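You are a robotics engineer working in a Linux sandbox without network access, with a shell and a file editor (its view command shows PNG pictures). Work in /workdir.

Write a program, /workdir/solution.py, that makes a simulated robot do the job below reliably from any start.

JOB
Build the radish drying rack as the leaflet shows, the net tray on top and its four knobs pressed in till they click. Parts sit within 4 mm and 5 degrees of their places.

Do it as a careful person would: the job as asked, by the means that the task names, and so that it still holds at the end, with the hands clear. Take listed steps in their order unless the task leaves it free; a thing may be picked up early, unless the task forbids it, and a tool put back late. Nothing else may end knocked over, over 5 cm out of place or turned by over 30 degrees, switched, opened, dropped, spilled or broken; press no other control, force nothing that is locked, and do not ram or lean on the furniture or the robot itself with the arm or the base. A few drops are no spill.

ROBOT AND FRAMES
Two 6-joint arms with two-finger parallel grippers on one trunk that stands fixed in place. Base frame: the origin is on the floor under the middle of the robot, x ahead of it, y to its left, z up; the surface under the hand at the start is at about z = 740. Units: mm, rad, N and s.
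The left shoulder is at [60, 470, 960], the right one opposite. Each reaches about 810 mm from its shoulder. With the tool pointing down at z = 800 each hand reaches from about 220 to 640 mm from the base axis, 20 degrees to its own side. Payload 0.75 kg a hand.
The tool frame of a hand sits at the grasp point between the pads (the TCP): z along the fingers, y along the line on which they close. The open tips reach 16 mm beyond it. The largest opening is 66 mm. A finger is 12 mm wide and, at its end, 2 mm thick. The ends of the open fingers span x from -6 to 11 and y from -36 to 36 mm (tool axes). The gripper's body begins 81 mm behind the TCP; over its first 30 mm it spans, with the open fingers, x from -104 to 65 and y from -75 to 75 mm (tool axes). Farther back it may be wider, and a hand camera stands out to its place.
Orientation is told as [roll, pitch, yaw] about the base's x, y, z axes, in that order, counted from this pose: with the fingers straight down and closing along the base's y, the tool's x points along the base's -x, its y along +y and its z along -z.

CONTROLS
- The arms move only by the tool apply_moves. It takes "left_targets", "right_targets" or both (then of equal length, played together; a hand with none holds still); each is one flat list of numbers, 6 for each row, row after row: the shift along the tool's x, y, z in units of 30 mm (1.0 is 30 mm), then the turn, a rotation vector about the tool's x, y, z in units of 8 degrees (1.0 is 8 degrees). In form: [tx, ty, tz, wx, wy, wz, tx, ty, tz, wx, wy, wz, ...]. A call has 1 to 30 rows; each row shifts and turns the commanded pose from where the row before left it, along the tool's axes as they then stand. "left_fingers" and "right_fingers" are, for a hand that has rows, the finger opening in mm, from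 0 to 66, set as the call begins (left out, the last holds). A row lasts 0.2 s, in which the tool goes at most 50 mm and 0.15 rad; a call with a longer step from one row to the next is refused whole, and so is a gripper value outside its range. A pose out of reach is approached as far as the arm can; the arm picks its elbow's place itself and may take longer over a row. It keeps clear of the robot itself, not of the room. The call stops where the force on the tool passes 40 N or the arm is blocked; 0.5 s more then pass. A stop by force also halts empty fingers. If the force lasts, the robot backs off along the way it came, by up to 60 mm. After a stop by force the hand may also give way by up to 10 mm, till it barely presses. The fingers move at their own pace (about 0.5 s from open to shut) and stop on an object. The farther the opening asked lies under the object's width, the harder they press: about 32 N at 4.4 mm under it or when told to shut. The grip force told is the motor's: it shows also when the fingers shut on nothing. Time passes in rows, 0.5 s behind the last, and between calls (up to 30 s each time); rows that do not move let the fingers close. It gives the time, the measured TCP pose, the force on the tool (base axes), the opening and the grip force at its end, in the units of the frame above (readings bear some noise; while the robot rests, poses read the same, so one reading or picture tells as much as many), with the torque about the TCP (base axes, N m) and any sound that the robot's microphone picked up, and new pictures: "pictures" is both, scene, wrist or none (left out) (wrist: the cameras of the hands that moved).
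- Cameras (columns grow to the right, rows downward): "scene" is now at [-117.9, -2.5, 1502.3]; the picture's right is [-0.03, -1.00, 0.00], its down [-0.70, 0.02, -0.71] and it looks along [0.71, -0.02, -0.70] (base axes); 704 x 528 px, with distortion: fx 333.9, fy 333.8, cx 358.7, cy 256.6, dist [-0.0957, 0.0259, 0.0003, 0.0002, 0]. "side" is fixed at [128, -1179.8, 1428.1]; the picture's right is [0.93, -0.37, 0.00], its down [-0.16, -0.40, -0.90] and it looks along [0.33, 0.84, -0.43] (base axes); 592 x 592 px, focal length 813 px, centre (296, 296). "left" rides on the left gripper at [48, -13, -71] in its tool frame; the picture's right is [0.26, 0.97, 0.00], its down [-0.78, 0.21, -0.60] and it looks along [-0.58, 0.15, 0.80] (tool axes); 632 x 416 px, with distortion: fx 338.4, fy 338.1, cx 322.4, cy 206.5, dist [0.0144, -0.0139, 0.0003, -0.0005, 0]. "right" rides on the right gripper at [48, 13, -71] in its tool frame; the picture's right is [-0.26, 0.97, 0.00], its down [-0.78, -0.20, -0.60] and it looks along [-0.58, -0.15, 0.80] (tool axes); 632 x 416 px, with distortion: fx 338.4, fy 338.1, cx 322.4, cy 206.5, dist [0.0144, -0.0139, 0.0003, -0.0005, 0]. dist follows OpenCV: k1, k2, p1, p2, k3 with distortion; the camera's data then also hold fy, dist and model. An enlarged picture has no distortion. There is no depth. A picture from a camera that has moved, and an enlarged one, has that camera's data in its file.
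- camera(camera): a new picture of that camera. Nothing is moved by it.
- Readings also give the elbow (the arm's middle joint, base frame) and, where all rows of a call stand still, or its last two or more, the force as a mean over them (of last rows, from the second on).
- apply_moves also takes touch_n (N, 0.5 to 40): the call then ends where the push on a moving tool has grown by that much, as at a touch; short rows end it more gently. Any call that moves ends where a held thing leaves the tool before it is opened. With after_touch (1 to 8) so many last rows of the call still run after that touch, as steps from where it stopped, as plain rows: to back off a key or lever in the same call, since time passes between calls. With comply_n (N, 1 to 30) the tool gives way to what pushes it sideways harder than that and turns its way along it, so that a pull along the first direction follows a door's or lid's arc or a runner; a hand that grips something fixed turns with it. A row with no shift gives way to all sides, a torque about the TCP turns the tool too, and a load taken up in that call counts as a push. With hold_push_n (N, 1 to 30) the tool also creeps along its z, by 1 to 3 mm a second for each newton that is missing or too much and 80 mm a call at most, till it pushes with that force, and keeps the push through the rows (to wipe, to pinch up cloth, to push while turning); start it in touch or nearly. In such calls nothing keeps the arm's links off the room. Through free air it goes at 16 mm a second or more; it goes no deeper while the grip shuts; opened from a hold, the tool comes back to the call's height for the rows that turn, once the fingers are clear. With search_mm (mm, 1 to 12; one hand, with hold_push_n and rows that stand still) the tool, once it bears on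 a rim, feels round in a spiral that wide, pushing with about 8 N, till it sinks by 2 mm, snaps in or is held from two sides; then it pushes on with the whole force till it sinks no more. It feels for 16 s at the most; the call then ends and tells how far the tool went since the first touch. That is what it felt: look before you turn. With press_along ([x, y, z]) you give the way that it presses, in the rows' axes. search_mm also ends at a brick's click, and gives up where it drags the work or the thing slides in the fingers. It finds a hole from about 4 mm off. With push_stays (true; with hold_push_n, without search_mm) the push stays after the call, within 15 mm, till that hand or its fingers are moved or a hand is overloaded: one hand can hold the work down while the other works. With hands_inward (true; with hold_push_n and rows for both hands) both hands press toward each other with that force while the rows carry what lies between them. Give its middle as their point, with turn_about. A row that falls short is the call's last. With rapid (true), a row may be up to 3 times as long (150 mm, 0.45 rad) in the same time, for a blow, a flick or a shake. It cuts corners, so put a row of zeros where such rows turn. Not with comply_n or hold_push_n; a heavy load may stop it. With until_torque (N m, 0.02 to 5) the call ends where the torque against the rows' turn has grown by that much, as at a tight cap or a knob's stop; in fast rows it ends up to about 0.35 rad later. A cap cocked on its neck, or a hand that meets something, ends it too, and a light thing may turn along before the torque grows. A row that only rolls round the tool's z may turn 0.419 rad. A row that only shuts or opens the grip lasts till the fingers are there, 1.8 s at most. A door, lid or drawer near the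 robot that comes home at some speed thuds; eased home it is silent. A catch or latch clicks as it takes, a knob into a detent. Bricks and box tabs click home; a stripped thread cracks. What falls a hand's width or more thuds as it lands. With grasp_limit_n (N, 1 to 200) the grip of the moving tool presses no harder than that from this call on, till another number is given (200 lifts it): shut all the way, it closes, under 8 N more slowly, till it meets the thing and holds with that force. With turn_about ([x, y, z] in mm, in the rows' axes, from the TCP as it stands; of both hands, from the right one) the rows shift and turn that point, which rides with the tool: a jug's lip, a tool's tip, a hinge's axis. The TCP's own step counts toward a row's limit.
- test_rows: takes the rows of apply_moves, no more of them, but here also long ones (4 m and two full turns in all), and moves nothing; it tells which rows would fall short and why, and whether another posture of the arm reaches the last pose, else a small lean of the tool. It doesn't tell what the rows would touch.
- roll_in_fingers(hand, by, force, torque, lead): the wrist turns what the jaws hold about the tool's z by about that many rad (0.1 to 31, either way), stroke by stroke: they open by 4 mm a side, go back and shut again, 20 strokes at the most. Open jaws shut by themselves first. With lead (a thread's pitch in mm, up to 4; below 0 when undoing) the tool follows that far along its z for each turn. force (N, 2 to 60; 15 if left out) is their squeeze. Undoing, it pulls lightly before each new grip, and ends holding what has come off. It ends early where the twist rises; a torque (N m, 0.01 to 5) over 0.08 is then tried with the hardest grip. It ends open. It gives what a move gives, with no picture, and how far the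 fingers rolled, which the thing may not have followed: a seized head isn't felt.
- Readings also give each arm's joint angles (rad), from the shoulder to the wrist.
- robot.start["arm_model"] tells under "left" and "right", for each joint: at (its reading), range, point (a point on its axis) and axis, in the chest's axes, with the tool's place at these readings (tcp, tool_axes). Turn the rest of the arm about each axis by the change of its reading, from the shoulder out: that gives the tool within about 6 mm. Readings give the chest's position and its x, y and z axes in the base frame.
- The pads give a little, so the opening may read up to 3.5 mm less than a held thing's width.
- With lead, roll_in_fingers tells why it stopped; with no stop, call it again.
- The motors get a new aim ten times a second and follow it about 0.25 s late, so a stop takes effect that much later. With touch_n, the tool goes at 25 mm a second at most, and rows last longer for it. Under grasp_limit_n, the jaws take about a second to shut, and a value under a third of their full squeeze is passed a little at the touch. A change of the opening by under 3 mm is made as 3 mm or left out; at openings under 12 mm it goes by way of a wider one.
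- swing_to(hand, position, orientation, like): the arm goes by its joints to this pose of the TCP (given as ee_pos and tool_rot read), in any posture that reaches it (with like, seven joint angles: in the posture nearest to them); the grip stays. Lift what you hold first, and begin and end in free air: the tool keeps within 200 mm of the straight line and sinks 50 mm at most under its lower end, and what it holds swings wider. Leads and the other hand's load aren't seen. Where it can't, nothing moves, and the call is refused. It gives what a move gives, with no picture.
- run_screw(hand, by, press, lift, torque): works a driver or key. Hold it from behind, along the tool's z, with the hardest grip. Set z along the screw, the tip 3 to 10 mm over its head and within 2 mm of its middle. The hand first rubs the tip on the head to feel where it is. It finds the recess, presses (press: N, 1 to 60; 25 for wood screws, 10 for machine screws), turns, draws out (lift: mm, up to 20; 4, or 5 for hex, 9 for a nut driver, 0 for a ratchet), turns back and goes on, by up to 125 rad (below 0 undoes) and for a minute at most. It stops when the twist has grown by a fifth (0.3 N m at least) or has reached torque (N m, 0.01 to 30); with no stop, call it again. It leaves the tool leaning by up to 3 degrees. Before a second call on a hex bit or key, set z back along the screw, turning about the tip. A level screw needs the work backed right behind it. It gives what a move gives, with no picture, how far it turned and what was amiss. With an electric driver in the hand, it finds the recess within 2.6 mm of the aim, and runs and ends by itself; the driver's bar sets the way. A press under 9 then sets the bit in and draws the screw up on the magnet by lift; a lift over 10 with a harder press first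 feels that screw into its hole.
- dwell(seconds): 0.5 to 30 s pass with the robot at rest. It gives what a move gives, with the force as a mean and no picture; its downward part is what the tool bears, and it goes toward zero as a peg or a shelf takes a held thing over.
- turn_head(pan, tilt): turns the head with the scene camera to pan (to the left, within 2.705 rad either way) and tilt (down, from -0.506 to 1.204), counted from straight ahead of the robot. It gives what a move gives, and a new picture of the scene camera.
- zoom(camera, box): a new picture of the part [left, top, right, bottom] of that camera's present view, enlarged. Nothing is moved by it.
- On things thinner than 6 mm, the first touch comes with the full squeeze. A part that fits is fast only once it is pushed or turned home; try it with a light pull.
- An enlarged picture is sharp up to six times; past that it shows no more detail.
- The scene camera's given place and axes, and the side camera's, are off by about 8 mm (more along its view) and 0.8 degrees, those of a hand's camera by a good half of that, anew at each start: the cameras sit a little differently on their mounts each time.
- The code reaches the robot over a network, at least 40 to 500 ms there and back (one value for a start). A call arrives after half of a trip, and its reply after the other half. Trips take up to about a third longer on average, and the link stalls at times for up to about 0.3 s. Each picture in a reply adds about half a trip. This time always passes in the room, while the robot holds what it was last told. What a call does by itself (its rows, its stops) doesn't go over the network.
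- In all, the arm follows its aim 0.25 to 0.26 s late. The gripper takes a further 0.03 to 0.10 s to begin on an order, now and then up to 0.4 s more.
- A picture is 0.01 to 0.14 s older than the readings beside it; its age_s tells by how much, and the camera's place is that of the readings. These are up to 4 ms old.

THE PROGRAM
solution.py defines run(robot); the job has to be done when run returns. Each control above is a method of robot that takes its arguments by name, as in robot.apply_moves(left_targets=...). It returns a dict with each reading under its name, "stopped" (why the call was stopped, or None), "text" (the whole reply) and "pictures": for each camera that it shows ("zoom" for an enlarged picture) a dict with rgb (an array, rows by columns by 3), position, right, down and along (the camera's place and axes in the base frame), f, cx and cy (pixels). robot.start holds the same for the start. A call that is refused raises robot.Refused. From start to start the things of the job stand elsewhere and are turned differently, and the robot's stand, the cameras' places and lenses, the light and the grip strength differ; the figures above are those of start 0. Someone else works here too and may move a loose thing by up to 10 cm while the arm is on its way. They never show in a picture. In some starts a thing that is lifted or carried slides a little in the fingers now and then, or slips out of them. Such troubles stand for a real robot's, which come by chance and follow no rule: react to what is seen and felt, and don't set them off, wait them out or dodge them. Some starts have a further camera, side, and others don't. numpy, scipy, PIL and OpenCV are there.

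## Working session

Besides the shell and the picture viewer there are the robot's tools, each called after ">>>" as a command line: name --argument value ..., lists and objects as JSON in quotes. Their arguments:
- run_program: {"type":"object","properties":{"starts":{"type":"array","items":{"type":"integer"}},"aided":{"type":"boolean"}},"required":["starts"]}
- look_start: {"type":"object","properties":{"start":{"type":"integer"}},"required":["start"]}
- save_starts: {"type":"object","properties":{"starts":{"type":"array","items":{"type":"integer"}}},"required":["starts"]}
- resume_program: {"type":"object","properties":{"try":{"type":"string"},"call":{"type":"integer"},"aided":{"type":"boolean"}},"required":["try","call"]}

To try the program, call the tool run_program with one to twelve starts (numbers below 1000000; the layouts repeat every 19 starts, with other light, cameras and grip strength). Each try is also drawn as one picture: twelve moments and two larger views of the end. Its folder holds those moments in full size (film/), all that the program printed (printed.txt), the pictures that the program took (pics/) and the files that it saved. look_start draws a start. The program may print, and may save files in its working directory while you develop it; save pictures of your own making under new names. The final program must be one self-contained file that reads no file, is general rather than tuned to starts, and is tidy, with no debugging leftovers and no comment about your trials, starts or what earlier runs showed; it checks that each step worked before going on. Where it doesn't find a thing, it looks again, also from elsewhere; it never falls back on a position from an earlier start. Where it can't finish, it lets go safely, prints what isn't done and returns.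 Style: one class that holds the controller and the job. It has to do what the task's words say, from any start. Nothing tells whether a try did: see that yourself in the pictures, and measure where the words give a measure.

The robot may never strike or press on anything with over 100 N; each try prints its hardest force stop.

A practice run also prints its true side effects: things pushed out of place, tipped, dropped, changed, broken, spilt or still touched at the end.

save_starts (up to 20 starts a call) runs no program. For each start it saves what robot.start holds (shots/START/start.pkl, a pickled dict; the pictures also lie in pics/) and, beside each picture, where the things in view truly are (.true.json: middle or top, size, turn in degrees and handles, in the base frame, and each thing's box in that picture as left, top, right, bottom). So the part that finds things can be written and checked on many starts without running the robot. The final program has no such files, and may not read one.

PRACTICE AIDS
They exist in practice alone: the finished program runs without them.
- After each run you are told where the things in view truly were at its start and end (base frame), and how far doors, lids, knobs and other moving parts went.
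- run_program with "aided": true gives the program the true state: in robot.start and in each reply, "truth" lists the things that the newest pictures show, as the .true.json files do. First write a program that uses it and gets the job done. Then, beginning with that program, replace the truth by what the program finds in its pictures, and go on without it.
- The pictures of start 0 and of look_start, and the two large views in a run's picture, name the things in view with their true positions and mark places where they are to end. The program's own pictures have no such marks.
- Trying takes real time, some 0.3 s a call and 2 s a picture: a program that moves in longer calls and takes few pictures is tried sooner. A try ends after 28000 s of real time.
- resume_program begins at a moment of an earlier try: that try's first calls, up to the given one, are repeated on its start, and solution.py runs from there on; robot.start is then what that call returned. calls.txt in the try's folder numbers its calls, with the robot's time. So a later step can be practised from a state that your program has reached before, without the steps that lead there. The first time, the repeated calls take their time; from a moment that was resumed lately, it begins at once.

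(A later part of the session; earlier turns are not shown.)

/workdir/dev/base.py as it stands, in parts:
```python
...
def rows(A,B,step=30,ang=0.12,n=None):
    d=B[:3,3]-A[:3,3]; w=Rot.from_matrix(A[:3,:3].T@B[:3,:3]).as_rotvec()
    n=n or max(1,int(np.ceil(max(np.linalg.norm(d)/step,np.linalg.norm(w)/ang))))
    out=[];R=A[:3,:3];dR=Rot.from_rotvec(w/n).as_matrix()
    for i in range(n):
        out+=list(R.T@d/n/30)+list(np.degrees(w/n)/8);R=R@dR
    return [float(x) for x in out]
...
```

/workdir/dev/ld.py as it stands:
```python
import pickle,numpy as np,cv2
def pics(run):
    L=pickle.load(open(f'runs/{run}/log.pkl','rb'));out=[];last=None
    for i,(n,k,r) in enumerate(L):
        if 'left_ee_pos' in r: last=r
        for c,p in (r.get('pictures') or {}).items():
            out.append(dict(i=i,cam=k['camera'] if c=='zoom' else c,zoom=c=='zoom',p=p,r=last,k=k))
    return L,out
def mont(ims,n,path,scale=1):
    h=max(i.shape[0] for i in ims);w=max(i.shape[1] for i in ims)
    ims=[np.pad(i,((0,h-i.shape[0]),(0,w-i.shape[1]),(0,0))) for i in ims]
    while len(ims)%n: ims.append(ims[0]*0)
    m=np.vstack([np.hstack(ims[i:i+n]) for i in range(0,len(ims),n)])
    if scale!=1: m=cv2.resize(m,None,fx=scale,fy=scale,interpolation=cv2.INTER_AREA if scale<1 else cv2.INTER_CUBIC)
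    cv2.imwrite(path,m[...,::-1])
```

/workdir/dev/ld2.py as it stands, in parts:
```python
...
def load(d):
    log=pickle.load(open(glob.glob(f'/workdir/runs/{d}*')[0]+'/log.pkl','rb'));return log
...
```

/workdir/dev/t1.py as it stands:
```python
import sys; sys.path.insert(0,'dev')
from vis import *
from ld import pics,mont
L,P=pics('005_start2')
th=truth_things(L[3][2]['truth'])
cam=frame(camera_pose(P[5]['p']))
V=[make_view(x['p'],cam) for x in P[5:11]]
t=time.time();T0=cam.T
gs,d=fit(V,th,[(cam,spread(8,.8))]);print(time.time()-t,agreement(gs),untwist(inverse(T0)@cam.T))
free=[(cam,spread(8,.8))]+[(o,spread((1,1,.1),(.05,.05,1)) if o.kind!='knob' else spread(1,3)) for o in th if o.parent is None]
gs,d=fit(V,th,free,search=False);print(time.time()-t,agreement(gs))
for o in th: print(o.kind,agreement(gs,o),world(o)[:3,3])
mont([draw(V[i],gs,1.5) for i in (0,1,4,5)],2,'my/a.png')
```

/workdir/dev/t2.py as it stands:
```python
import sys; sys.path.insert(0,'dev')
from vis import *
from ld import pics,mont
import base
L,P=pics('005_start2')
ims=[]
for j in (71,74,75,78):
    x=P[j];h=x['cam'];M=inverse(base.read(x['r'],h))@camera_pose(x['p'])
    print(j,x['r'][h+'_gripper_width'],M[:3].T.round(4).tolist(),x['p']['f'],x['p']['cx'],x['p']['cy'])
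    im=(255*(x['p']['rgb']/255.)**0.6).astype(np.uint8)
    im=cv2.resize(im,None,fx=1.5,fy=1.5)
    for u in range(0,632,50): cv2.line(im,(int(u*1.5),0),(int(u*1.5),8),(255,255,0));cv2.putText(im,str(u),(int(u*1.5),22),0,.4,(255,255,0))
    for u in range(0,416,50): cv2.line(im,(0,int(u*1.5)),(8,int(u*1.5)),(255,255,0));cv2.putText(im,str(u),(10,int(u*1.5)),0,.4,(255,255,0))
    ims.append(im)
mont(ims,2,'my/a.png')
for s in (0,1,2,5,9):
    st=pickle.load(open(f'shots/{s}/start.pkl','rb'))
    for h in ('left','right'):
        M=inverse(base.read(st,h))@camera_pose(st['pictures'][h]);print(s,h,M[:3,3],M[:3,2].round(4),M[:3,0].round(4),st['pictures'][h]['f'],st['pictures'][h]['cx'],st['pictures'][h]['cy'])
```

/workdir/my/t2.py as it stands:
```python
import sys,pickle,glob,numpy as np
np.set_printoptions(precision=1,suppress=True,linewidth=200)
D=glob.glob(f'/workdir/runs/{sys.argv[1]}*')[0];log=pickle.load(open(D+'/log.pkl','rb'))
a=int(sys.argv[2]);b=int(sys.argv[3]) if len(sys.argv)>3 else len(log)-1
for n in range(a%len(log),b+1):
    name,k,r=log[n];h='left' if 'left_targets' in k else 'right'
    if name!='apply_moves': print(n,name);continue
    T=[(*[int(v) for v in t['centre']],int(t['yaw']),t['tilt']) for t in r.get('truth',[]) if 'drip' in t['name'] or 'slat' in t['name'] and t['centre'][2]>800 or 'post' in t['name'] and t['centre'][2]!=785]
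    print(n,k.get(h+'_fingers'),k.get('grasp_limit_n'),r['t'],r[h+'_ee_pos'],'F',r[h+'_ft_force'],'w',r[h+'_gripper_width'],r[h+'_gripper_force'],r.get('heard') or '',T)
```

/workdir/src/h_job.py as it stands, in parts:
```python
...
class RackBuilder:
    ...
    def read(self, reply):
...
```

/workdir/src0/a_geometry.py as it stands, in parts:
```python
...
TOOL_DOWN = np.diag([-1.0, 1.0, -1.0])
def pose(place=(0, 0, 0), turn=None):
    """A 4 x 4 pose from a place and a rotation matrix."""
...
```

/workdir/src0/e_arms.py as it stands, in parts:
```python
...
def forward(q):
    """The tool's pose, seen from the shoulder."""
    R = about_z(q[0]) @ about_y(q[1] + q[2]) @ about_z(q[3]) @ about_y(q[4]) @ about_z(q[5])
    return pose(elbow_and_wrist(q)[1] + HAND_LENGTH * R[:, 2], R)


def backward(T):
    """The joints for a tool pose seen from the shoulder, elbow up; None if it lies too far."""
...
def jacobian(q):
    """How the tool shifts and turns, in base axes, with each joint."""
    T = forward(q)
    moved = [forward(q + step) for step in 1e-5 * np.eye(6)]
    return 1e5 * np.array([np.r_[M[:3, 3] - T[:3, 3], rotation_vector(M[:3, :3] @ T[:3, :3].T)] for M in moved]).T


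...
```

```bash
cd /workdir && grep -v "settle\|square" runs/055*/dbg.txt | head -80; python my/t2.py 055 60 76; python my/t2.py 055 180
```

```text
[9 749s]   look r slatted tray rel -0.7 -1.2 0.0 moved -1.0 -1.4 -0.1 a=0.89/266 all=0.84/547 
[19 759s]   look r slatted tray rel -0.0 0.1 0.1 moved -0.2 -0.0 0.0 a=0.85/187 all=0.86/381  hold 0.1 0.5 0.1 -0.0 0.3 0.0 a=0.48/42
TRIAL h1 0 steps 9 foot -0.8 -1.0 0.6 top -0.4 -0.3 est 1.0 F -1.2 -1.7 -0.6 t 1 z 891.0 n 35 dyaw 0.0  
[45 784s]   look r slatted tray rel -0.3 0.1 0.1 moved -0.4 -0.2 -0.0 a=0.86/185 all=0.88/374  hold 0.3 -0.4 -0.1 -0.0 0.1 0.0 a=0.49/43
TRIAL h1 1 steps 1 foot 0.1 -0.1 1.3 top 0.6 0.6 est 1.2 F 1.9 2.1 0.8 t 1 z 892.0 n 55 dyaw 0.0  
[62 801s]   look r slatted tray rel 0.2 -0.0 0.1 moved 0.1 -0.1 0.0 a=0.83/187 all=0.86/378  hold 1.7 -0.1 -1.1 -0.1 -1.9 0.0 a=0.47/45
[70 809s] HEARD thud, thud
TRIAL h1 2 steps 2 foot 0.8 1.2 1.2 top -0.7 -0.5 est 2.7 F -3.3 -3.4 1.3 t 1 z 892.0 n 70 dyaw 24.0 [(70, 'thud, thud')] BIG
[72 811s]   look r slatted tray rel -4.6 0.3 0.2 moved -4.1 0.2 0.0 a=0.89/249 all=0.83/515 
[81 820s]   look r slatted tray rel 0.0 0.2 -0.2 moved -0.2 0.1 0.0 a=0.85/197 all=0.86/383  hold 0.1 -0.2 -0.1 -0.4 -0.4 0.1 a=0.55/44
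TRIAL h1 3 steps 7 foot -0.1 0.6 1.3 top -0.5 -0.3 est 1.0 F -1.6 -1.8 -0.5 t 0 z 892.0 n 96 dyaw -1.0  
[105 842s]   look r slatted tray rel 0.1 0.0 0.4 moved -0.1 0.2 0.0 a=0.83/187 all=0.86/377  hold 0.1 -0.2 -0.1 -0.7 -0.4 0.2 a=0.33/43
TRIAL h1 4 steps 3 foot 0.1 -0.1 -0.0 top 0.1 -0.7 est 0.6 F 1.2 0.0 4.0 t 1 z 891.0 n 113 dyaw -1.0  
[127 864s]   look r slatted tray rel 0.1 0.1 0.2 moved -0.0 0.1 0.0 a=0.83/185 all=0.85/384  hold -0.4 0.6 0.1 0.7 0.2 -0.2 a=0.69/39
TRIAL h1 5 steps 2 foot -0.3 -0.1 1.0 top -0.2 0.7 est 1.3 F 1.8 2.3 0.0 t 1 z 892.0 n 136 dyaw -1.0  
[146 882s]   look r slatted tray rel -0.1 -0.2 -0.1 moved 0.1 -0.0 0.0 a=0.84/190 all=0.85/386  hold -0.1 -0.1 0.0 0.2 0.1 -0.1 a=0.28/39
TRIAL h1 6 steps 2 foot 0.1 0.2 1.4 top 0.2 0.2 est 0.3 F -0.2 0.7 1.3 t 0 z 892.0 n 157 dyaw -1.0  
[167 902s]   look r slatted tray rel 0.4 0.2 0.6 moved 0.2 0.0 0.0 a=0.82/192 all=0.85/381  hold 0.2 -0.7 -0.2 -0.2 -0.3 0.0 a=0.41/44
TRIAL h1 7 steps 1 foot -0.1 0.3 1.8 top -0.2 -0.1 est 0.2 F -0.2 0.7 1.0 t 0 z 893.0 n 173 dyaw 0.0  
[181 916s]   look r slatted tray rel -0.1 0.2 0.5 moved -0.2 0.2 0.0 a=0.84/191 all=0.85/384  hold 0.4 -0.2 -0.1 -0.6 -0.2 0.2 a=0.45/44
[192 927s] HEARD thud, thud
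TRIAL h1 8 steps 6 foot 0.3 0.5 1.3 top 0.4 -0.1 est 0.5 F -2.6 -3.7 1.3 t 0 z 892.0 n 192 dyaw None [(192, 'thud, thud')] BIG
Traceback (most recent call last):
  File "solution.py", line 2100, in run
    if not b or b['tilt']>3: raise RuntimeError('gone')
                             ^^^^^^^^^^^^^^^^^^^^^^^^^^
RuntimeError: gone

60 None None 798.8 [407.3, -92.7, 925.0] F [3.0, 2.6, -0.5] w 17.6 26.5  [(470, 25, 756, -88, 0), (470, 24, 846, 92, 0), (535, 137, 801, -88, 0), (405, -87, 801, -74, 0), (399, 132, 801, -103, 0), (541, -84, 891, -88, 0), (535, 136, 891, -88, 0), (405, -87, 910, -73, 1), (399, 132, 891, -74, 0), (541, -83, 801, -74, 0)]
61 None None 799.6 [407.2, -92.6, 922.6] F [2.0, 2.7, 0.0] w 17.6 25.7  [(470, 25, 756, -88, 0), (470, 24, 846, 92, 0), (535, 137, 801, -88, 0), (405, -87, 801, -74, 0), (399, 132, 801, -103, 0), (541, -84, 891, -88, 0), (535, 136, 891, -88, 0), (405, -87, 907, -73, 0), (399, 132, 891, -74, 0), (541, -83, 801, -74, 0)]
62 None None 800.6 [407.2, -92.6, 922.6] F [2.1, 2.0, -0.2] w 17.6 26.0  [(470, 25, 756, -88, 0), (470, 24, 846, 92, 0), (535, 137, 801, -88, 0), (405, -87, 801, -74, 0), (399, 132, 801, -103, 0), (541, -84, 891, -88, 0), (535, 136, 891, -88, 0), (405, -87, 907, -73, 0), (399, 132, 891, -74, 0), (541, -83, 801, -74, 0)]
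63 None None 801.7 [407.7, -92.4, 921.9] F [2.3, 2.3, 0.1] w 17.6 26.0  [(470, 25, 756, -88, 0), (470, 24, 846, 92, 0), (535, 137, 801, -88, 0), (405, -87, 801, -74, 0), (399, 132, 801, -103, 0), (541, -84, 891, -88, 0), (535, 136, 891, -88, 0), (406, -87, 907, -73, 0), (399, 132, 891, -74, 0), (541, -83, 801, -74, 0)]
64 None None 802.6 [407.0, -93.3, 920.0] F [2.0, 2.7, -0.8] w 17.6 26.1  [(470, 25, 756, -88, 0), (470, 24, 846, 92, 0), (535, 137, 801, -88, 0), (405, -87, 801, -74, 0), (399, 132, 801, -103, 0), (541, -84, 891, -88, 0), (535, 136, 891, -88, 0), (405, -88, 905, -73, 0), (399, 132, 891, -74, 0), (541, -83, 801, -74, 0)]
65 None None 803.4 [406.5, -93.3, 914.4] F [1.7, 2.6, 1.2] w 17.6 25.8  [(470, 25, 756, -88, 0), (470, 24, 846, 92, 0), (535, 137, 801, -88, 0), (405, -87, 801, -74, 0), (399, 132, 801, -103, 0), (541, -84, 891, -88, 0), (535, 136, 891, -88, 0), (405, -88, 899, -73, 1), (399, 132, 891, -74, 0), (541, -83, 801, -74, 0)]
66 None None 804.2 [406.4, -93.5, 912.2] F [0.5, 1.2, 0.1] w 17.6 26.4  [(470, 25, 756, -88, 0), (470, 24, 846, 92, 0), (535, 137, 801, -88, 0), (405, -87, 801, -74, 0), (399, 132, 801, -103, 0), (541, -84, 891, -88, 0), (535, 136, 891, -88, 0), (405, -88, 897, -73, 1), (399, 132, 891, -74, 0), (541, -83, 801, -74, 0)]
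67 None None 805.1 [406.2, -93.5, 908.4] F [0.6, 0.9, 1.2] w 17.6 25.8  [(470, 25, 756, -88, 0), (470, 24, 846, 92, 0), (535, 137, 801, -88, 0), (405, -87, 801, -74, 0), (399, 132, 801, -103, 0), (541, -84, 891, -88, 0), (535, 136, 891, -88, 0), (404, -88, 893, -73, 1), (399, 132, 891, -74, 0), (541, -83, 801, -74, 0)]
68 None None 805.9 [406.6, -93.2, 906.4] F [0.2, -1.2, 4.1] w 17.6 25.9  [(470, 25, 756, -88, 0), (470, 25, 846, 92, 0), (535, 137, 801, -88, 0), (405, -87, 801, -74, 0), (399, 132, 801, -103, 0), (541, -83, 891, -88, 0), (535, 136, 891, -88, 0), (405, -88, 891, -73, 1), (399, 132, 891, -74, 0), (541, -83, 801, -74, 0)]
69 None None 806.8 [407.7, -92.0, 906.8] F [-3.3, -3.4, 1.3] w 17.6 26.1  [(470, 25, 756, -88, 0), (471, 26, 846, 92, 0), (535, 137, 801, -88, 1), (406, -87, 801, -74, 1), (399, 133, 801, -103, 1), (542, -82, 891, -88, 0), (536, 138, 891, -88, 0), (406, -86, 892, -73, 1), (400, 133, 891, -74, 0), (542, -83, 801, -74, 2)]
70 38 None 808.8 [407.8, -91.9, 906.8] F [0.1, 0.0, 0.5] w 37.7 0.1 thud, thud [(466, 25, 756, -88, 0), (465, 25, 846, 92, 0), (529, 138, 801, -115, 0), (402, -87, 801, -93, 0), (393, 133, 801, -118, 0), (754, -160, 749, -92, 90), (890, 31, 750, -126, 90), (402, -88, 891, -49, 0), (312, -124, 756, -38, 99), (538, -82, 801, -88, 0)]
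71 38 None 809.8 [407.8, -91.9, 906.7] F [0.0, 0.4, -0.3] w 37.7 0.1  [(466, 25, 756, -88, 0), (465, 25, 846, 92, 0), (529, 138, 801, -115, 0), (402, -87, 801, -93, 0), (393, 133, 801, -118, 0), (754, -160, 749, -92, 90), (927, 81, 750, -126, 90), (402, -88, 891, -49, 0), (266, -92, 750, -32, 90), (538, -82, 801, -88, 0)]
72 None None 810.7 [407.8, -91.9, 906.7] F [0.6, 0.7, 0.1] w 37.7 0.1  [(466, 25, 756, -88, 0), (465, 25, 846, 92, 0), (529, 138, 801, -115, 0), (402, -87, 801, -93, 0), (393, 133, 801, -118, 0), (754, -160, 749, -92, 90), (931, 86, 750, -126, 90), (402, -88, 891, -49, 0), (268, -93, 749, -32, 90), (538, -82, 801, -88, 0)]
73 None None 811.9 [406.4, -91.8, 908.0] F [-2.5, -2.1, -0.7] w 37.7 0.0  [(466, 25, 756, -88, 0), (465, 25, 846, 92, 0), (529, 138, 801, -115, 0), (402, -87, 801, -93, 0), (393, 133, 801, -118, 0), (754, -160, 749, -92, 90), (931, 86, 750, -126, 90), (402, -88, 891, -49, 0), (268, -93, 749, -32, 90), (538, -82, 801, -88, 0)]
74 None None 812.7 [405.6, -91.2, 908.8] F [-0.8, -2.2, -0.8] w 37.7 0.1  [(466, 25, 756, -88, 0), (465, 25, 846, 92, 0), (529, 138, 801, -115, 0), (402, -87, 801, -93, 0), (393, 133, 801, -118, 0), (754, -160, 749, -92, 90), (931, 86, 750, -126, 90), (402, -88, 891, -49, 0), (268, -93, 749, -32, 90), (538, -82, 801, -88, 0)]
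75 None None 813.6 [404.8, -91.9, 908.7] F [-0.4, 0.2, -1.8] w 37.7 0.0  [(466, 25, 756, -88, 0), (465, 25, 846, 92, 0), (529, 138, 801, -115, 0), (402, -87, 801, -93, 0), (393, 133, 801, -118, 0), (754, -160, 749, -92, 90), (931, 86, 750, -126, 90), (402, -88, 891, -49, 0), (268, -93, 749, -32, 90), (538, -82, 801, -88, 0)]
76 None None 814.4 [404.4, -92.4, 908.6] F [-0.3, 0.5, -0.6] w 37.7 0.2  [(466, 25, 756, -88, 0), (465, 25, 846, 92, 0), (529, 138, 801, -115, 0), (402, -87, 801, -93, 0), (393, 133, 801, -118, 0), (754, -160, 749, -92, 90), (931, 86, 750, -126, 90), (402, -88, 891, -49, 0), (268, -93, 749, -32, 90), (538, -82, 801, -88, 0)]
180 None None 915.3 [403.6, -92.4, 920.4] F [0.5, 1.1, -0.2] w 17.4 26.2  [(466, 25, 756, -88, 0), (465, 25, 846, 92, 0), (529, 138, 801, -115, 0), (402, -87, 801, -94, 0), (393, 132, 801, -118, 0), (754, -160, 749, -92, 90), (931, 86, 750, -126, 90), (402, -87, 906, -53, 0), (268, -93, 749, -32, 90), (538, -82, 801, -88, 0)]
181 None None 916.2 [403.5, -92.4, 920.0] F [1.2, 2.0, 0.8] w 17.4 25.5  [(466, 25, 756, -88, 0), (465, 25, 846, 92, 0), (529, 138, 801, -115, 0), (402, -87, 801, -94, 0), (393, 132, 801, -118, 0), (754, -160, 749, -92, 90), (931, 86, 750, -126, 90), (402, -87, 906, -53, 0), (268, -93, 749, -32, 90), (538, -82, 801, -88, 0)]
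182 None None 917.4 [403.1, -93.1, 914.8] F [-0.1, -0.4, 1.7] w 17.4 26.0  [(466, 25, 756, -88, 0), (465, 25, 846, 92, 0), (529, 138, 801, -115, 0), (402, -87, 801, -94, 0), (393, 132, 801, -118, 0), (754, -160, 749, -92, 90), (931, 86, 750, -126, 90), (401, -88, 901, -53, 1), (268, -93, 749, -32, 90), (538, -82, 801, -88, 0)]
183 None None 918.2 [403.1, -93.2, 913.3] F [0.6, -0.3, 0.7] w 17.4 25.8  [(466, 25, 756, -88, 0), (465, 25, 846, 92, 0), (529, 138, 801, -115, 0), (402, -87, 801, -94, 0), (393, 132, 801, -118, 0), (754, -160, 749, -92, 90), (931, 86, 750, -126, 90), (401, -88, 899, -53, 1), (268, -93, 749, -32, 90), (538, -82, 801, -88, 0)]
184 None None 919.2 [403.5, -92.7, 910.7] F [-0.1, -0.3, 0.8] w 17.4 25.6  [(466, 25, 756, -88, 0), (465, 25, 846, 92, 0), (529, 138, 801, -115, 0), (402, -87, 801, -94, 0), (393, 132, 801, -118, 0), (754, -160, 749, -92, 90), (931, 86, 750, -126, 90), (401, -87, 897, -53, 1), (268, -93, 749, -32, 90), (538, -82, 801, -88, 0)]
185 None None 920.2 [402.9, -93.1, 908.1] F [0.7, 0.5, 0.5] w 17.4 25.7  [(466, 25, 756, -88, 0), (465, 25, 846, 92, 0), (529, 138, 801, -115, 0), (402, -87, 801, -94, 0), (393, 132, 801, -118, 0), (754, -160, 749, -92, 90), (931, 86, 750, -126, 90), (401, -88, 894, -53, 1), (268, -93, 749, -32, 90), (538, -82, 801, -88, 0)]
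186 None None 921.0 [403.2, -92.9, 905.4] F [0.0, -0.2, 0.5] w 17.4 25.9  [(466, 25, 756, -88, 0), (465, 25, 846, 92, 0), (529, 138, 801, -115, 0), (402, -87, 801, -94, 0), (393, 132, 801, -118, 0), (754, -160, 749, -92, 90), (931, 86, 750, -126, 90), (401, -87, 892, -53, 1), (268, -93, 749, -32, 90), (538, -82, 801, -88, 0)]
187 None None 921.9 [403.2, -92.9, 905.2] F [-0.3, -0.4, -0.3] w 17.4 26.2  [(466, 25, 756, -88, 0), (465, 25, 846, 92, 0), (529, 138, 801, -115, 0), (402, -87, 801, -94, 0), (393, 132, 801, -118, 0), (754, -160, 749, -92, 90), (931, 86, 750, -126, 90), (401, -87, 891, -53, 1), (268, -93, 749, -32, 90), (538, -82, 801, -88, 0)]
188 None None 922.7 [403.2, -93.0, 905.1] F [0.2, -1.2, -0.1] w 17.4 26.0  [(466, 25, 756, -88, 0), (465, 25, 846, 92, 0), (529, 138, 801, -115, 0), (402, -87, 801, -94, 0), (393, 132, 801, -118, 0), (754, -160, 749, -92, 90), (931, 86, 750, -126, 90), (401, -87, 891, -53, 1), (268, -93, 749, -32, 90), (538, -82, 801, -88, 0)]
189 None None 923.5 [403.2, -93.0, 905.0] F [0.7, -0.2, 0.9] w 17.4 25.9  [(466, 25, 756, -88, 0), (465, 25, 846, 92, 0), (529, 138, 801, -115, 0), (402, -87, 801, -94, 0), (393, 132, 801, -118, 0), (754, -160, 749, -92, 90), (931, 86, 750, -126, 90), (401, -88, 891, -53, 1), (268, -93, 749, -32, 90), (538, -82, 801, -88, 0)]
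190 None None 924.4 [403.6, -92.4, 906.8] F [-3.7, -3.1, -0.5] w 17.4 25.9  [(466, 25, 756, -88, 0), (465, 25, 846, 92, 0), (529, 138, 801, -115, 0), (402, -87, 801, -94, 0), (393, 132, 801, -118, 0), (754, -160, 749, -92, 90), (931, 86, 750, -126, 90), (402, -87, 893, -54, 0), (268, -93, 749, -32, 90), (538, -82, 801, -88, 0)]
191 None None 925.2 [403.8, -92.0, 906.2] F [-2.6, -3.7, 1.3] w 17.4 25.6  [(466, 25, 756, -88, 0), (466, 26, 846, 92, 0), (529, 138, 801, -115, 0), (402, -87, 801, -94, 0), (393, 133, 801, -118, 0), (754, -160, 749, -92, 90), (931, 86, 750, -126, 90), (402, -87, 892, -54, 0), (268, -93, 749, -32, 90), (538, -82, 801, -88, 0)]
192 38 None 926.8 [404.3, -90.8, 906.8] F [0.5, -0.4, 0.7] w 38.4 0.0 thud, thud [(464, 23, 756, -87, 0), (415, -4, 811, 66, 17), (489, 105, 766, -67, 109), (171, 350, 143, 176, 89), (392, 126, 802, -143, 7), (754, -160, 749, -92, 90), (931, 86, 750, -126, 90), (379, -91, 792, 59, 102), (268, -93, 749, -32, 90), (494, -130, 750, 83, 90)]
```

```bash
cd /workdir && cat dev/jl.py dev/lib.py my/t1.py | head -90; cat > my/w1.py <<'E'
import sys,pickle,glob,numpy as np
G={};exec(''.join(open(p).read() for p in sorted(glob.glob('/workdir/src/*.py'))),G);globals().update(G)
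np.set_printoptions(precision=2,suppress=True,linewidth=220)
def joints(r,h):
    turn=Rotation.from_euler("xyz",r[f"{h}_tool_rot"]).as_matrix()@TOOL_DOWN
    return backward(pose(np.array(r[f"{h}_ee_pos"])-(60,470 if h=='left' else -470,960),turn))
def torques(r,h):
    q=joints(r,h);J=jacobian(q);return q,J[:3].T@np.array(r[h+'_ft_force'])/1000+J[3:].T@np.array(r[h+'_torque'])
if __name__=='__main__':
    D=glob.glob(f'/workdir/runs/{sys.argv[1]}*')[0];log=pickle.load(open(D+'/log.pkl','rb'))
    a=int(sys.argv[2]);b=int(sys.argv[3]) if len(sys.argv)>3 else len(log)-1
    q0=None
    for n in range(a,b+1):
        name,k,r=log[n];h='left' if 'left_targets' in k else 'right'
        if name!='apply_moves': continue
        q,t=torques(r,h);rows=np.reshape(k[h+'_targets'],(-1,6))
        print(n,k.get(h+'_fingers'),len(rows),'cmd',(forward(q)[:3,:3]@rows[:,:3].sum(0)*30).round(1),r[h+'_ee_pos'],'F',r[h+'_ft_force'],'tau',t,'dq',((q-q0)*1000).round(1) if q0 is not None else q,r.get('heard') or '')
        q0=q
E
python my/w1.py 055 55 76; python my/w1.py 055 174 192
```

```text
from lib import *
def joint_log(d,h):
    """per apply_moves call of hand h: n, aim, q, tau, rows"""
    log=pickle.load(open(glob.glob(f'/workdir/runs/{d}*')[0]+'/log.pkl','rb'));sh=np.array([60.,470*(1 if h=='left' else -1),960])
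    def Q(r): return backward(pose(r[h+'_ee_pos']-sh,Rotation.from_euler('xyz',r[h+'_tool_rot']).as_matrix()@TOOL_DOWN))
    A=forward(Q(log[0][2]));out=[]
    for n,(name,k,r) in enumerate(log):
        if name!='apply_moves' or h+'_targets' not in k: continue
        rows=np.array(k[h+'_targets']).reshape(-1,6)*np.r_[np.full(3,30),np.full(3,np.radians(8))]
        for row in rows: A=A@twist(row)
        q=Q(r)
        if r['stopped'] or 'out of reach' in r['text']: A=forward(q)
        W=np.r_[r[h+'_ft_force'],np.array(r[h+'_torque'])*1000]
        a=backward(A)
        if a is None: continue
        out.append(SimpleNamespace(n=n,aim=q+wrap(a-q),q=q,tau=jacobian(q).T@W,W=W,rows=rows,k=k,r=r,j=np.array(r[h+'_joint angles'])))
    return out
import glob,time,pickle,json,sys
import os
for _p in sorted(glob.glob(os.environ.get('SRC','/workdir/src')+'/*.py')): exec(compile(open(_p).read(),_p,'exec'))
np.set_printoptions(precision=2,suppress=True,linewidth=170)
def draw(view,groups,scale=2):
    im=cv2.resize(view.rgb.clip(0,255).astype(np.uint8),None,fx=scale,fy=scale,interpolation=cv2.INTER_CUBIC)
    for g in groups:
        if g.view is not view: continue
        ok=(g.weight>0)&(np.abs(edge_gaps(g))<1.3) if hasattr(g,'weight') else np.ones(len(g.points),bool)
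        for p,o in zip(edge_pixels(g),ok):
            cv2.circle(im,tuple(int(x) for x in np.round(((p+.5)*scale-.5)*16)),14 if scale<3 else 24,(0,255,0) if o else (255,0,255),-1,cv2.LINE_AA,4)
    return im
def mont(ims,n,path,scale=1):
    h=max(i.shape[0] for i in ims);w=max(i.shape[1] for i in ims)
    ims=[np.pad(i,((0,h-i.shape[0]),(0,w-i.shape[1]),(0,0))) for i in ims]
    while len(ims)%n: ims.append(ims[0]*0)
    m=np.vstack([np.hstack(ims[i:i+n]) for i in range(0,len(ims),n)])
    if scale!=1: m=cv2.resize(m,None,fx=scale,fy=scale,interpolation=cv2.INTER_AREA if scale<1 else cv2.INTER_CUBIC)
    cv2.imwrite(path,m[...,::-1])
def truth_things(T):
    out=[];seen=set()
    for t in T:
        c=np.array(t['centre']);a=np.radians(t['yaw']);n=t['name']
        if (n,tuple(c)) in seen: continue
        seen.add((n,tuple(c)))
        if 'tray' in n: out.append(part(n,pose(c-[0,0,16],about_z(a))))
        elif 'knob' in n:
            R=about_z(a+np.pi)@about_y(np.pi/2);out.append(part('knob',pose(c-4.5*R[:,2],R)))
    P=np.array(sorted({tuple(t['centre']) for t in T if 'post' in t['name']}));dy=[o for o in out if o.kind=='drip tray'][0].T[1,3]
    for side in (P[P[:,1]>dy],P[P[:,1]<dy]):
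        if len(side)<4: continue
        d=unit(side[-1]-side[0]);c=side.mean(0)-48*d
        b=part('board',pose([c[0],c[1],740],about_z(bearing(d))));out.append(b)
        for k in range(2,6): out.append(part('post',pose(HOLES[k]),b))
    return out
def shot(s):
    r=pickle.load(open(f'/workdir/shots/{s}/start.pkl','rb'));T=[]
    for f in sorted(glob.glob(f'/workdir/shots/{s}/pics/*.true.json')):
        t=json.load(open(f));T+=t if isinstance(t,list) else t['things']
    return r,truth_things(T)
import pickle,glob,sys
for f in sorted(glob.glob('/workdir/runs/0[2-4]*/log.pkl')):
    try: log=pickle.load(open(f,'rb'))
    except Exception: continue
    n=sum('grasp_limit_n' in k and k['grasp_limit_n']<100 for _,k,_ in log);ev=[];last=-9
    for i,(name,k,r) in enumerate(log):
        if 'thud' in str(r.get('heard')):
            if i-last>3: ev.append((i,{a:round(b,1) for a,b in k.items() if 'fing' in a or 'limit' in a},{a:round(b,1) for a,b in log[i-1][1].items() if 'fing' in a or 'limit' in a}))
            last=i
    if n or ev: print(f.split('/')[3],n,ev)
55 38 4 cmd [0. 0. 0.] [407.9, -92.0, 907.6] F [1.1, 1.2, -0.3] tau [-0.03 -0.02 -0.47 -0.   -0.38  0.02] dq [ 0.82  0.44  1.48  0.02  0.96 -0.02] 
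56 None 1 cmd [ 0.3 -0.8 -2.1] [407.2, -92.4, 906.9] F [2.0, 2.0, 0.3] tau [-0.05 -0.21 -0.85  0.03 -0.46  0.  ] dq [ 0.5 -0.5  3.  -0.2 -0.5  0.6] 
57 0 2 cmd [0. 0. 0.] [407.2, -92.8, 906.2] F [1.5, 0.4, 0.2] tau [-0.42 -0.2  -0.49 -0.14 -0.29 -0.01] dq [-0.6  0.5  1.6  0.2 -1.  -0.7] 
58 None 2 cmd [2.3 2.5 8.9] [407.8, -92.1, 912.0] F [1.1, 0.8, -0.8] tau [-0.14  0.44 -0.03 -0.   -0.12  0.01] dq [  0.2  -0.4 -20.9  -0.8  27.3   2.1] 
59 None 2 cmd [ 0.8  0.2 10.5] [407.3, -92.4, 914.9] F [1.0, 2.3, -2.6] tau [ 0.43  1.11  0.05  0.12 -0.46 -0.01] dq [  0.4  -0.5 -10.8  -0.5  19.3   0.9] 
60 None 3 cmd [-2.7 -1.3  8.2] [407.3, -92.7, 925.0] F [3.0, 2.6, -0.5] tau [-0.21  0.06 -1.01 -0.08 -0.8  -0.02] dq [ -0.5 -15.6  -8.8   0.   17.4  -0.2] 
61 None 1 cmd [-0.1 -0.  -8.3] [407.2, -92.6, 922.6] F [2.0, 2.7, 0.0] tau [ 0.2  -0.04 -0.87  0.08 -0.56 -0.01] dq [  0.3  -1.6  12.1   0.2 -17.6  -0.1] 
62 None 1 cmd [0. 0. 0.] [407.2, -92.6, 922.6] F [2.1, 2.0, -0.2] tau [-0.12  0.06 -0.7  -0.04 -0.49  0.02] dq [0. 0. 0. 0. 0. 0.] 
63 None 1 cmd [-0.1 -0.4 -2.8] [407.7, -92.4, 921.9] F [2.3, 2.3, 0.1] tau [-0.1  -0.09 -0.88 -0.03 -0.55  0.02] dq [-0.5  0.6  2.   0.3 -5.6 -0.7] 
64 None 1 cmd [-0.7 -0.2 -0.3] [407.0, -93.3, 920.0] F [2.0, 2.7, -0.8] tau [ 0.18  0.37 -0.61  0.09 -0.51  0.01] dq [-0.2 -0.5  7.1  0.1 -4.6 -0.3] 
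65 None 1 cmd [ -0.5  -0.  -10.4] [406.5, -93.3, 914.4] F [1.7, 2.6, 1.2] tau [ 0.25 -0.73 -1.27  0.11 -0.62  0.01] dq [  0.9   0.   21.3  -0.  -30.4   1.3] 
66 None 1 cmd [ 0.7 -1.1 -5.4] [406.4, -93.5, 912.2] F [0.5, 1.2, 0.1] tau [ 0.25 -0.04 -0.33  0.04 -0.17 -0.03] dq [  0.7  -0.9  10.2  -2.4 -14.3   1.9] 
67 None 1 cmd [-0.9  0.2 -6.3] [406.2, -93.5, 908.4] F [0.6, 0.9, 1.2] tau [ 0.08 -0.63 -0.68  0.05 -0.23  0.01] dq [  0.1   0.8  13.3   1.  -20.1  -2.7] 
68 None 1 cmd [ 1.4 -0.1 -2.7] [406.6, -93.2, 906.4] F [0.2, -1.2, 4.1] tau [-0.5  -1.87 -0.95 -0.14  0.11  0.01] dq [-0.2  4.   0.6  0.1 -4.6 -0.3] 
69 None 1 cmd [3.1 2.8 4.2] [407.7, -92.0, 906.8] F [-3.3, -3.4, 1.3] tau [ 0.07 -0.42  0.99  0.03  0.85  0.  ] dq [  0.2   7.9 -15.6  -0.7  13.6   1.7] 
70 38 4 cmd [0. 0. 0.] [407.8, -91.9, 906.8] F [0.1, 0.0, 0.5] tau [-0.02 -0.17 -0.1   0.01  0.05 -0.01] dq [-0.   0.4 -0.7 -0.   0.3 -0. ] thud, thud
71 38 2 cmd [0. 0. 0.] [407.8, -91.9, 906.7] F [0.0, 0.4, -0.3] tau [0.13 0.2  0.07 0.05 0.02 0.01] dq [ 0.   0.1  0.2  0.  -0.3 -0. ] 
72 None 1 cmd [0. 0. 0.] [407.8, -91.9, 906.7] F [0.6, 0.7, 0.1] tau [ 0.05 -0.04 -0.25 -0.02 -0.12 -0.03] dq [0. 0. 0. 0. 0. 0.] 
73 None 1 cmd [-3.   0.8  4.2] [406.4, -91.8, 908.0] F [-2.5, -2.1, -0.7] tau [0.22 0.47 1.14 0.1  0.6  0.01] dq [ 2.3  0.1 -6.2 -0.7 14.1  1.8] 
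74 None 1 cmd [-1.2 -0.4  3.2] [405.6, -91.2, 908.8] F [-0.8, -2.2, -0.8] tau [-0.46  0.45  0.83 -0.09  0.38  0.02] dq [ 1.3  1.  -5.1  1.9  8.2  0.3] 
75 None 1 cmd [-0.8 -0.8  3. ] [404.8, -91.9, 908.7] F [-0.4, 0.2, -1.8] tau [0.18 0.86 0.57 0.08 0.05 0.04] dq [ 0.4 -0.5  0.2 -0.5  5.2  1.7] 
76 None 1 cmd [ 0.  -0.3  1.3] [404.4, -92.4, 908.6] F [-0.3, 0.5, -0.6] tau [ 0.24  0.23  0.08  0.14 -0.07  0.06] dq [-0.2  0.3 -0.9  0.3  4.6 -1.2] 
174 0 2 cmd [0. 0. 0.] [403.5, -92.5, 904.9] F [-0.6, -1.2, 1.7] tau [-0.18 -0.87 -0.24  0.    0.09  0.01] dq [ 0.83  0.43  1.51  0.01  0.94 -0.02] 
175 None 2 cmd [ 3.1  2.2 10.9] [404.5, -91.7, 912.4] F [-2.9, -2.5, -1.0] tau [0.23 0.64 1.39 0.09 0.73 0.01] dq [ -0.4   1.3 -30.7  -0.3  40.4   0.1] 
176 None 1 cmd [-0.6  1.   7.7] [404.6, -91.5, 916.0] F [-1.0, -1.6, -1.3] tau [-0.21  0.7   0.92 -0.02  0.37  0.05] dq [  0.2   0.7 -15.   -0.3  21.3   0.5] 
177 None 2 cmd [ 0.1  0.7 11.2] [405.0, -91.0, 922.9] F [-0.6, 0.1, -1.5] tau [ 0.29  0.72  0.53  0.07  0.07 -0.03] dq [  0.1  -0.6 -24.6  -0.3  33.1   0.5] 
178 None 2 cmd [ -4.4  -3.5 -13. ] [401.4, -92.4, 923.3] F [-0.3, -0.1, 1.1] tau [ 0.1  -0.48 -0.22  0.01  0.07 -0.02] dq [ -0.1 -22.7  38.7  10.5 -34.7 -11.7] 
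179 None 2 cmd [4.4 1.9 5.6] [403.8, -92.3, 925.0] F [-1.9, -1.7, 0.2] tau [ 0.14  0.02  0.69  0.05  0.52 -0.01] dq [  0.1  -0.5  -4.  -10.2  -2.8  12.3] 
180 None 1 cmd [-2.9 -2.8 -5.7] [403.6, -92.4, 920.4] F [0.5, 1.1, -0.2] tau [ 0.19  0.13 -0.19  0.09 -0.13  0.01] dq [ -0.2   0.3  16.9   1.2 -24.2  -0. ] 
181 None 1 cmd [0. 0. 0.] [403.5, -92.4, 920.0] F [1.2, 2.0, 0.8] tau [ 0.22 -0.42 -0.86  0.11 -0.41  0.02] dq [ 0.2  0.2  1.  -0.  -1.3  0.2] 
182 None 1 cmd [-0.7 -0.8 -8.9] [403.1, -93.1, 914.8] F [-0.1, -0.4, 1.7] tau [-0.12 -0.79 -0.4   0.01  0.04  0.03] dq [ -0.1  -0.5  20.5  -0.6 -27.   -0.9] 
183 None 1 cmd [ 0.1  0.2 -1. ] [403.1, -93.2, 913.3] F [0.6, -0.3, 0.7] tau [-0.35 -0.31 -0.23 -0.12 -0.02  0.01] dq [-0.1  1.5  2.9  0.1 -4.4 -0.2] 
184 None 1 cmd [ 0.1  0.3 -2.5] [403.5, -92.7, 910.7] F [-0.1, -0.3, 0.8] tau [-0.1  -0.32 -0.1   0.01  0.09  0.04] dq [ 0.1  5.1  0.9  0.  -6.1  0. ] 
185 None 1 cmd [-0.3 -0.2 -2.9] [402.9, -93.1, 908.1] F [0.7, 0.5, 0.5] tau [-0.09 -0.2  -0.32 -0.02 -0.09  0.  ] dq [ 0.4  0.9  7.7 -0.1 -8.7  0.3] 
186 None 1 cmd [ 0.5  0.4 -2. ] [403.2, -92.9, 905.4] F [0.0, -0.2, 0.5] tau [-0.04 -0.16 -0.04 -0.03  0.09 -0.03] dq [-0.2  5.5  0.3  0.1 -3.8 -0.2] 
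187 None 1 cmd [-0.1  0.2  0.7] [403.2, -92.9, 905.2] F [-0.3, -0.4, -0.3] tau [-0.06  0.19  0.26  0.05  0.12  0.05] dq [ 0.   0.2  0.3  0.  -0.6 -0. ] 
188 None 1 cmd [-0.1  0.2  0.3] [403.2, -93.0, 905.1] F [0.2, -1.2, -0.1] tau [-0.5   0.04  0.21 -0.15  0.1   0.01] dq [-0.1 -0.1  0.5  0.1 -0.4 -0.2] 
189 None 1 cmd [-0.4  0.   0.1] [403.2, -93.0, 905.0] F [0.7, -0.2, 0.9] tau [-0.34 -0.51 -0.43 -0.09 -0.14  0.01] dq [ 0.   1.2 -2.  -0.   2.8  0.1] 
190 None 1 cmd [2.3 3.  3.8] [403.6, -92.4, 906.8] F [-3.7, -3.1, -0.5] tau [0.31 0.5  1.59 0.12 0.94 0.02] dq [ 0.4  1.6 -9.7 -0.6 11.   1.7] 
191 None 1 cmd [-0.2  0.1 -0.9] [403.8, -92.0, 906.2] F [-2.6, -3.7, 1.3] tau [-0.29 -0.39  0.96 -0.1   0.83 -0.  ] dq [ 0.4  3.2 -3.4 -0.5  2.2  1.6] 
192 38 4 cmd [0. 0. 0.] [404.3, -90.8, 906.8] F [0.5, -0.4, 0.7] tau [-0.31 -0.31 -0.2  -0.1   0.   -0.02] dq [ 1.8 -0.7  0.3 -3.  -6.6  3.5] thud, thud
```

```bash
cd /workdir && for r in 045 046 047 048 049 050 051 052 053; do d=$(ls -d runs/${r}*); echo "== $d"; tail -12 $d/solution.py | grep -i "CONDS\|^def \|lambda" | cut -c1-330; cat $d/printed.txt | cut -c1-200 | head -14; done
```

```text
== runs/045_start80
def run(robot):
    h=min(('left','right'),key=lambda h:robot.start[h+'_gripper_width'])
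start [393.2, 127.9, 814.2] [ -1.4 -18.  -37.9] F [-0.9, 0.4, 8.1] w 17.2 32.7 
(0, 0, 0) None [393.2, 127.8, 814.1] [ -1.4 -18.  -37.9] F [-1.1, -0.2, 8.5] w 17.2 33.3 
    drip tr [463.0, 14.0, 756.0] t0 | bamboo  [525.0, 127.0, 801.0] t0 | bamboo  [389.0, 121.0, 801.0] t1
(0, 0, 0) 38 [392.8, 128.9, 810.5] [ -1.3 -17.6 -37.7] F [1.2, 0.2, 0.7] w 38.2 0.0 
(0, 0, 0) None [392.6, 129.1, 810.3] [ -1.3 -17.6 -37.7] F [0.8, -1.3, 0.8] w 38.2 0.0 
    drip tr [463.0, 14.0, 756.0] t0 | bamboo  [525.0, 127.0, 801.0] t0 | bamboo  [390.0, 120.0, 801.0] t0
== runs/046_start80
def run(robot):
    h=min(('left','right'),key=lambda h:robot.start[h+'_gripper_width'])
start [393.2, 127.9, 814.2] [ -1.4 -18.  -37.9] F [-0.9, 0.4, 8.1] w 17.2 32.7 
    drip tr [463.0, 14.0, 756.0] t0 | bamboo  [525.0, 127.0, 801.0] t0 | bamboo  [389.0, 121.0, 801.0] t1
(0, 0, 0) 38.37480875991501 [392.6, 128.8, 810.6] [ -1.3 -17.6 -37.7] F [0.3, -1.1, 0.8] w 38.2 0.1 
(0, 0, 0) None [392.5, 129.0, 810.3] [ -1.3 -17.6 -37.7] F [0.1, -1.4, 1.3] w 38.2 0.1 
    drip tr [459.0, 14.0, 756.0] t0 | bamboo  [507.0, 194.0, 750.0] t90 | bamboo  [381.0, 117.0, 801.0] t0
== runs/047_start80
def run(robot):
    h=min(('left','right'),key=lambda h:robot.start[h+'_gripper_width'])
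start [393.2, 127.9, 814.2] [ -1.4 -18.  -37.9] F [-0.9, 0.4, 8.1] w 17.2 32.7 
    drip tr [463.0, 14.0, 756.0] t0 | bamboo  [525.0, 127.0, 801.0] t0 | bamboo  [389.0, 121.0, 801.0] t1
(0, 0, 0) 38.37480875991501 [392.6, 128.8, 810.6] [ -1.3 -17.6 -37.7] F [0.3, -1.1, 0.8] w 38.2 0.1 
(0, 0, 0) None [392.5, 129.0, 810.3] [ -1.3 -17.6 -37.7] F [0.1, -1.4, 1.3] w 38.2 0.1 
    drip tr [459.0, 14.0, 756.0] t0 | bamboo  [507.0, 194.0, 750.0] t90 | bamboo  [381.0, 117.0, 801.0] t0
== runs/048_start80
POP still 12 [] [(('drip', 463.0, 14.0, 756.0, 0), ('drip', 465.0, 18.0, 756.0, 0)), (('bamb', 526.0, 127.0, 801.0, 0), ('bamb', 533.0, 132.0, 802.0, 6)), (('bamb', 390.0, 120.0, 801.0, 1), ('bamb', 3
end gone
== runs/049_start80
POP still 18 [] [(('drip', 463.0, 14.0, 756.0, 0), ('drip', 406.0, 108.0, 756.0, 0)), (('bamb', 526.0, 127.0, 801.0, 0), ('bamb', 388.0, 125.0, 758.0, 90)), (('bamb', 390.0, 120.0, 801.0, 0), ('bamb',
end gone
== runs/050_start80
POP poke1 1 n 12 e -3.6 -4.6 0.1 F 0.6 -0.1 0.6 t 0 z 801.0 [] 3
POP poke1 14 n 44 e 2.1 2.8 0.9 F 0.2 -1.9 -1.1 t 0 z 801.0 [] 1
end gone
== runs/051_start80
0:17.2,33.3 17:17.2,33.3 17:17.2,32.8
0:17.2,32.8 18:18.3,0.7 18:18.3,0.1
0:17.2,32.3 18.5:18.3,0.5 18.5:18.3,0.1
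0:17.2,28.9 19:19.3,0.0 19:19.3,0.1
0:17.2,32.8 19.5:19.1,0.1 19.5:19.1,0.2
0:17.2,33.2 20:20.2,0.1 20:20.2,0.0
0:17.2,32.9 14:17.4,17.7 15:17.6,13.9 16:17.6,10.4 17:18.1,4.3 18:18.3,0.4 19:18.3,1.3 20:18.3,0.6 21:21.2,0.1 22:21.2,0.1
0:17.2,33.3 12:17.2,32.7 15.3:17.6,12.0 18.6:18.7,0.0 21.7:21.6,0.1
0/1:18.1,3.1 18.6:18.3,0.3 21.7:21.2,0.0
0.0
right_joint angles: [-0.55, -0.176, 0.0, 1.759, -0.056, 1.506, 0.016]
right_elbow: [64.9, -473.0, 1266.1]
left joints allow a turn about the tool's z of: [3.142, -2.793]
chest position: [-0.0, 0.1, 960.0]
== runs/052_start80
POP still 26 n 196 e -1.0 0.9 -2.2 F 1.4 -1.4 -0.2 t 2 z 801.0 w 18.3 [(196, 'thud')] 3
POP still 27 n 207 e 0.5 -0.8 2.5 F 1.9 -2.2 -0.7 t 2 z 801.0 w 18.3 [] 2
end gone
== runs/053_start83
end 'NoneType' object is not subscriptable
```

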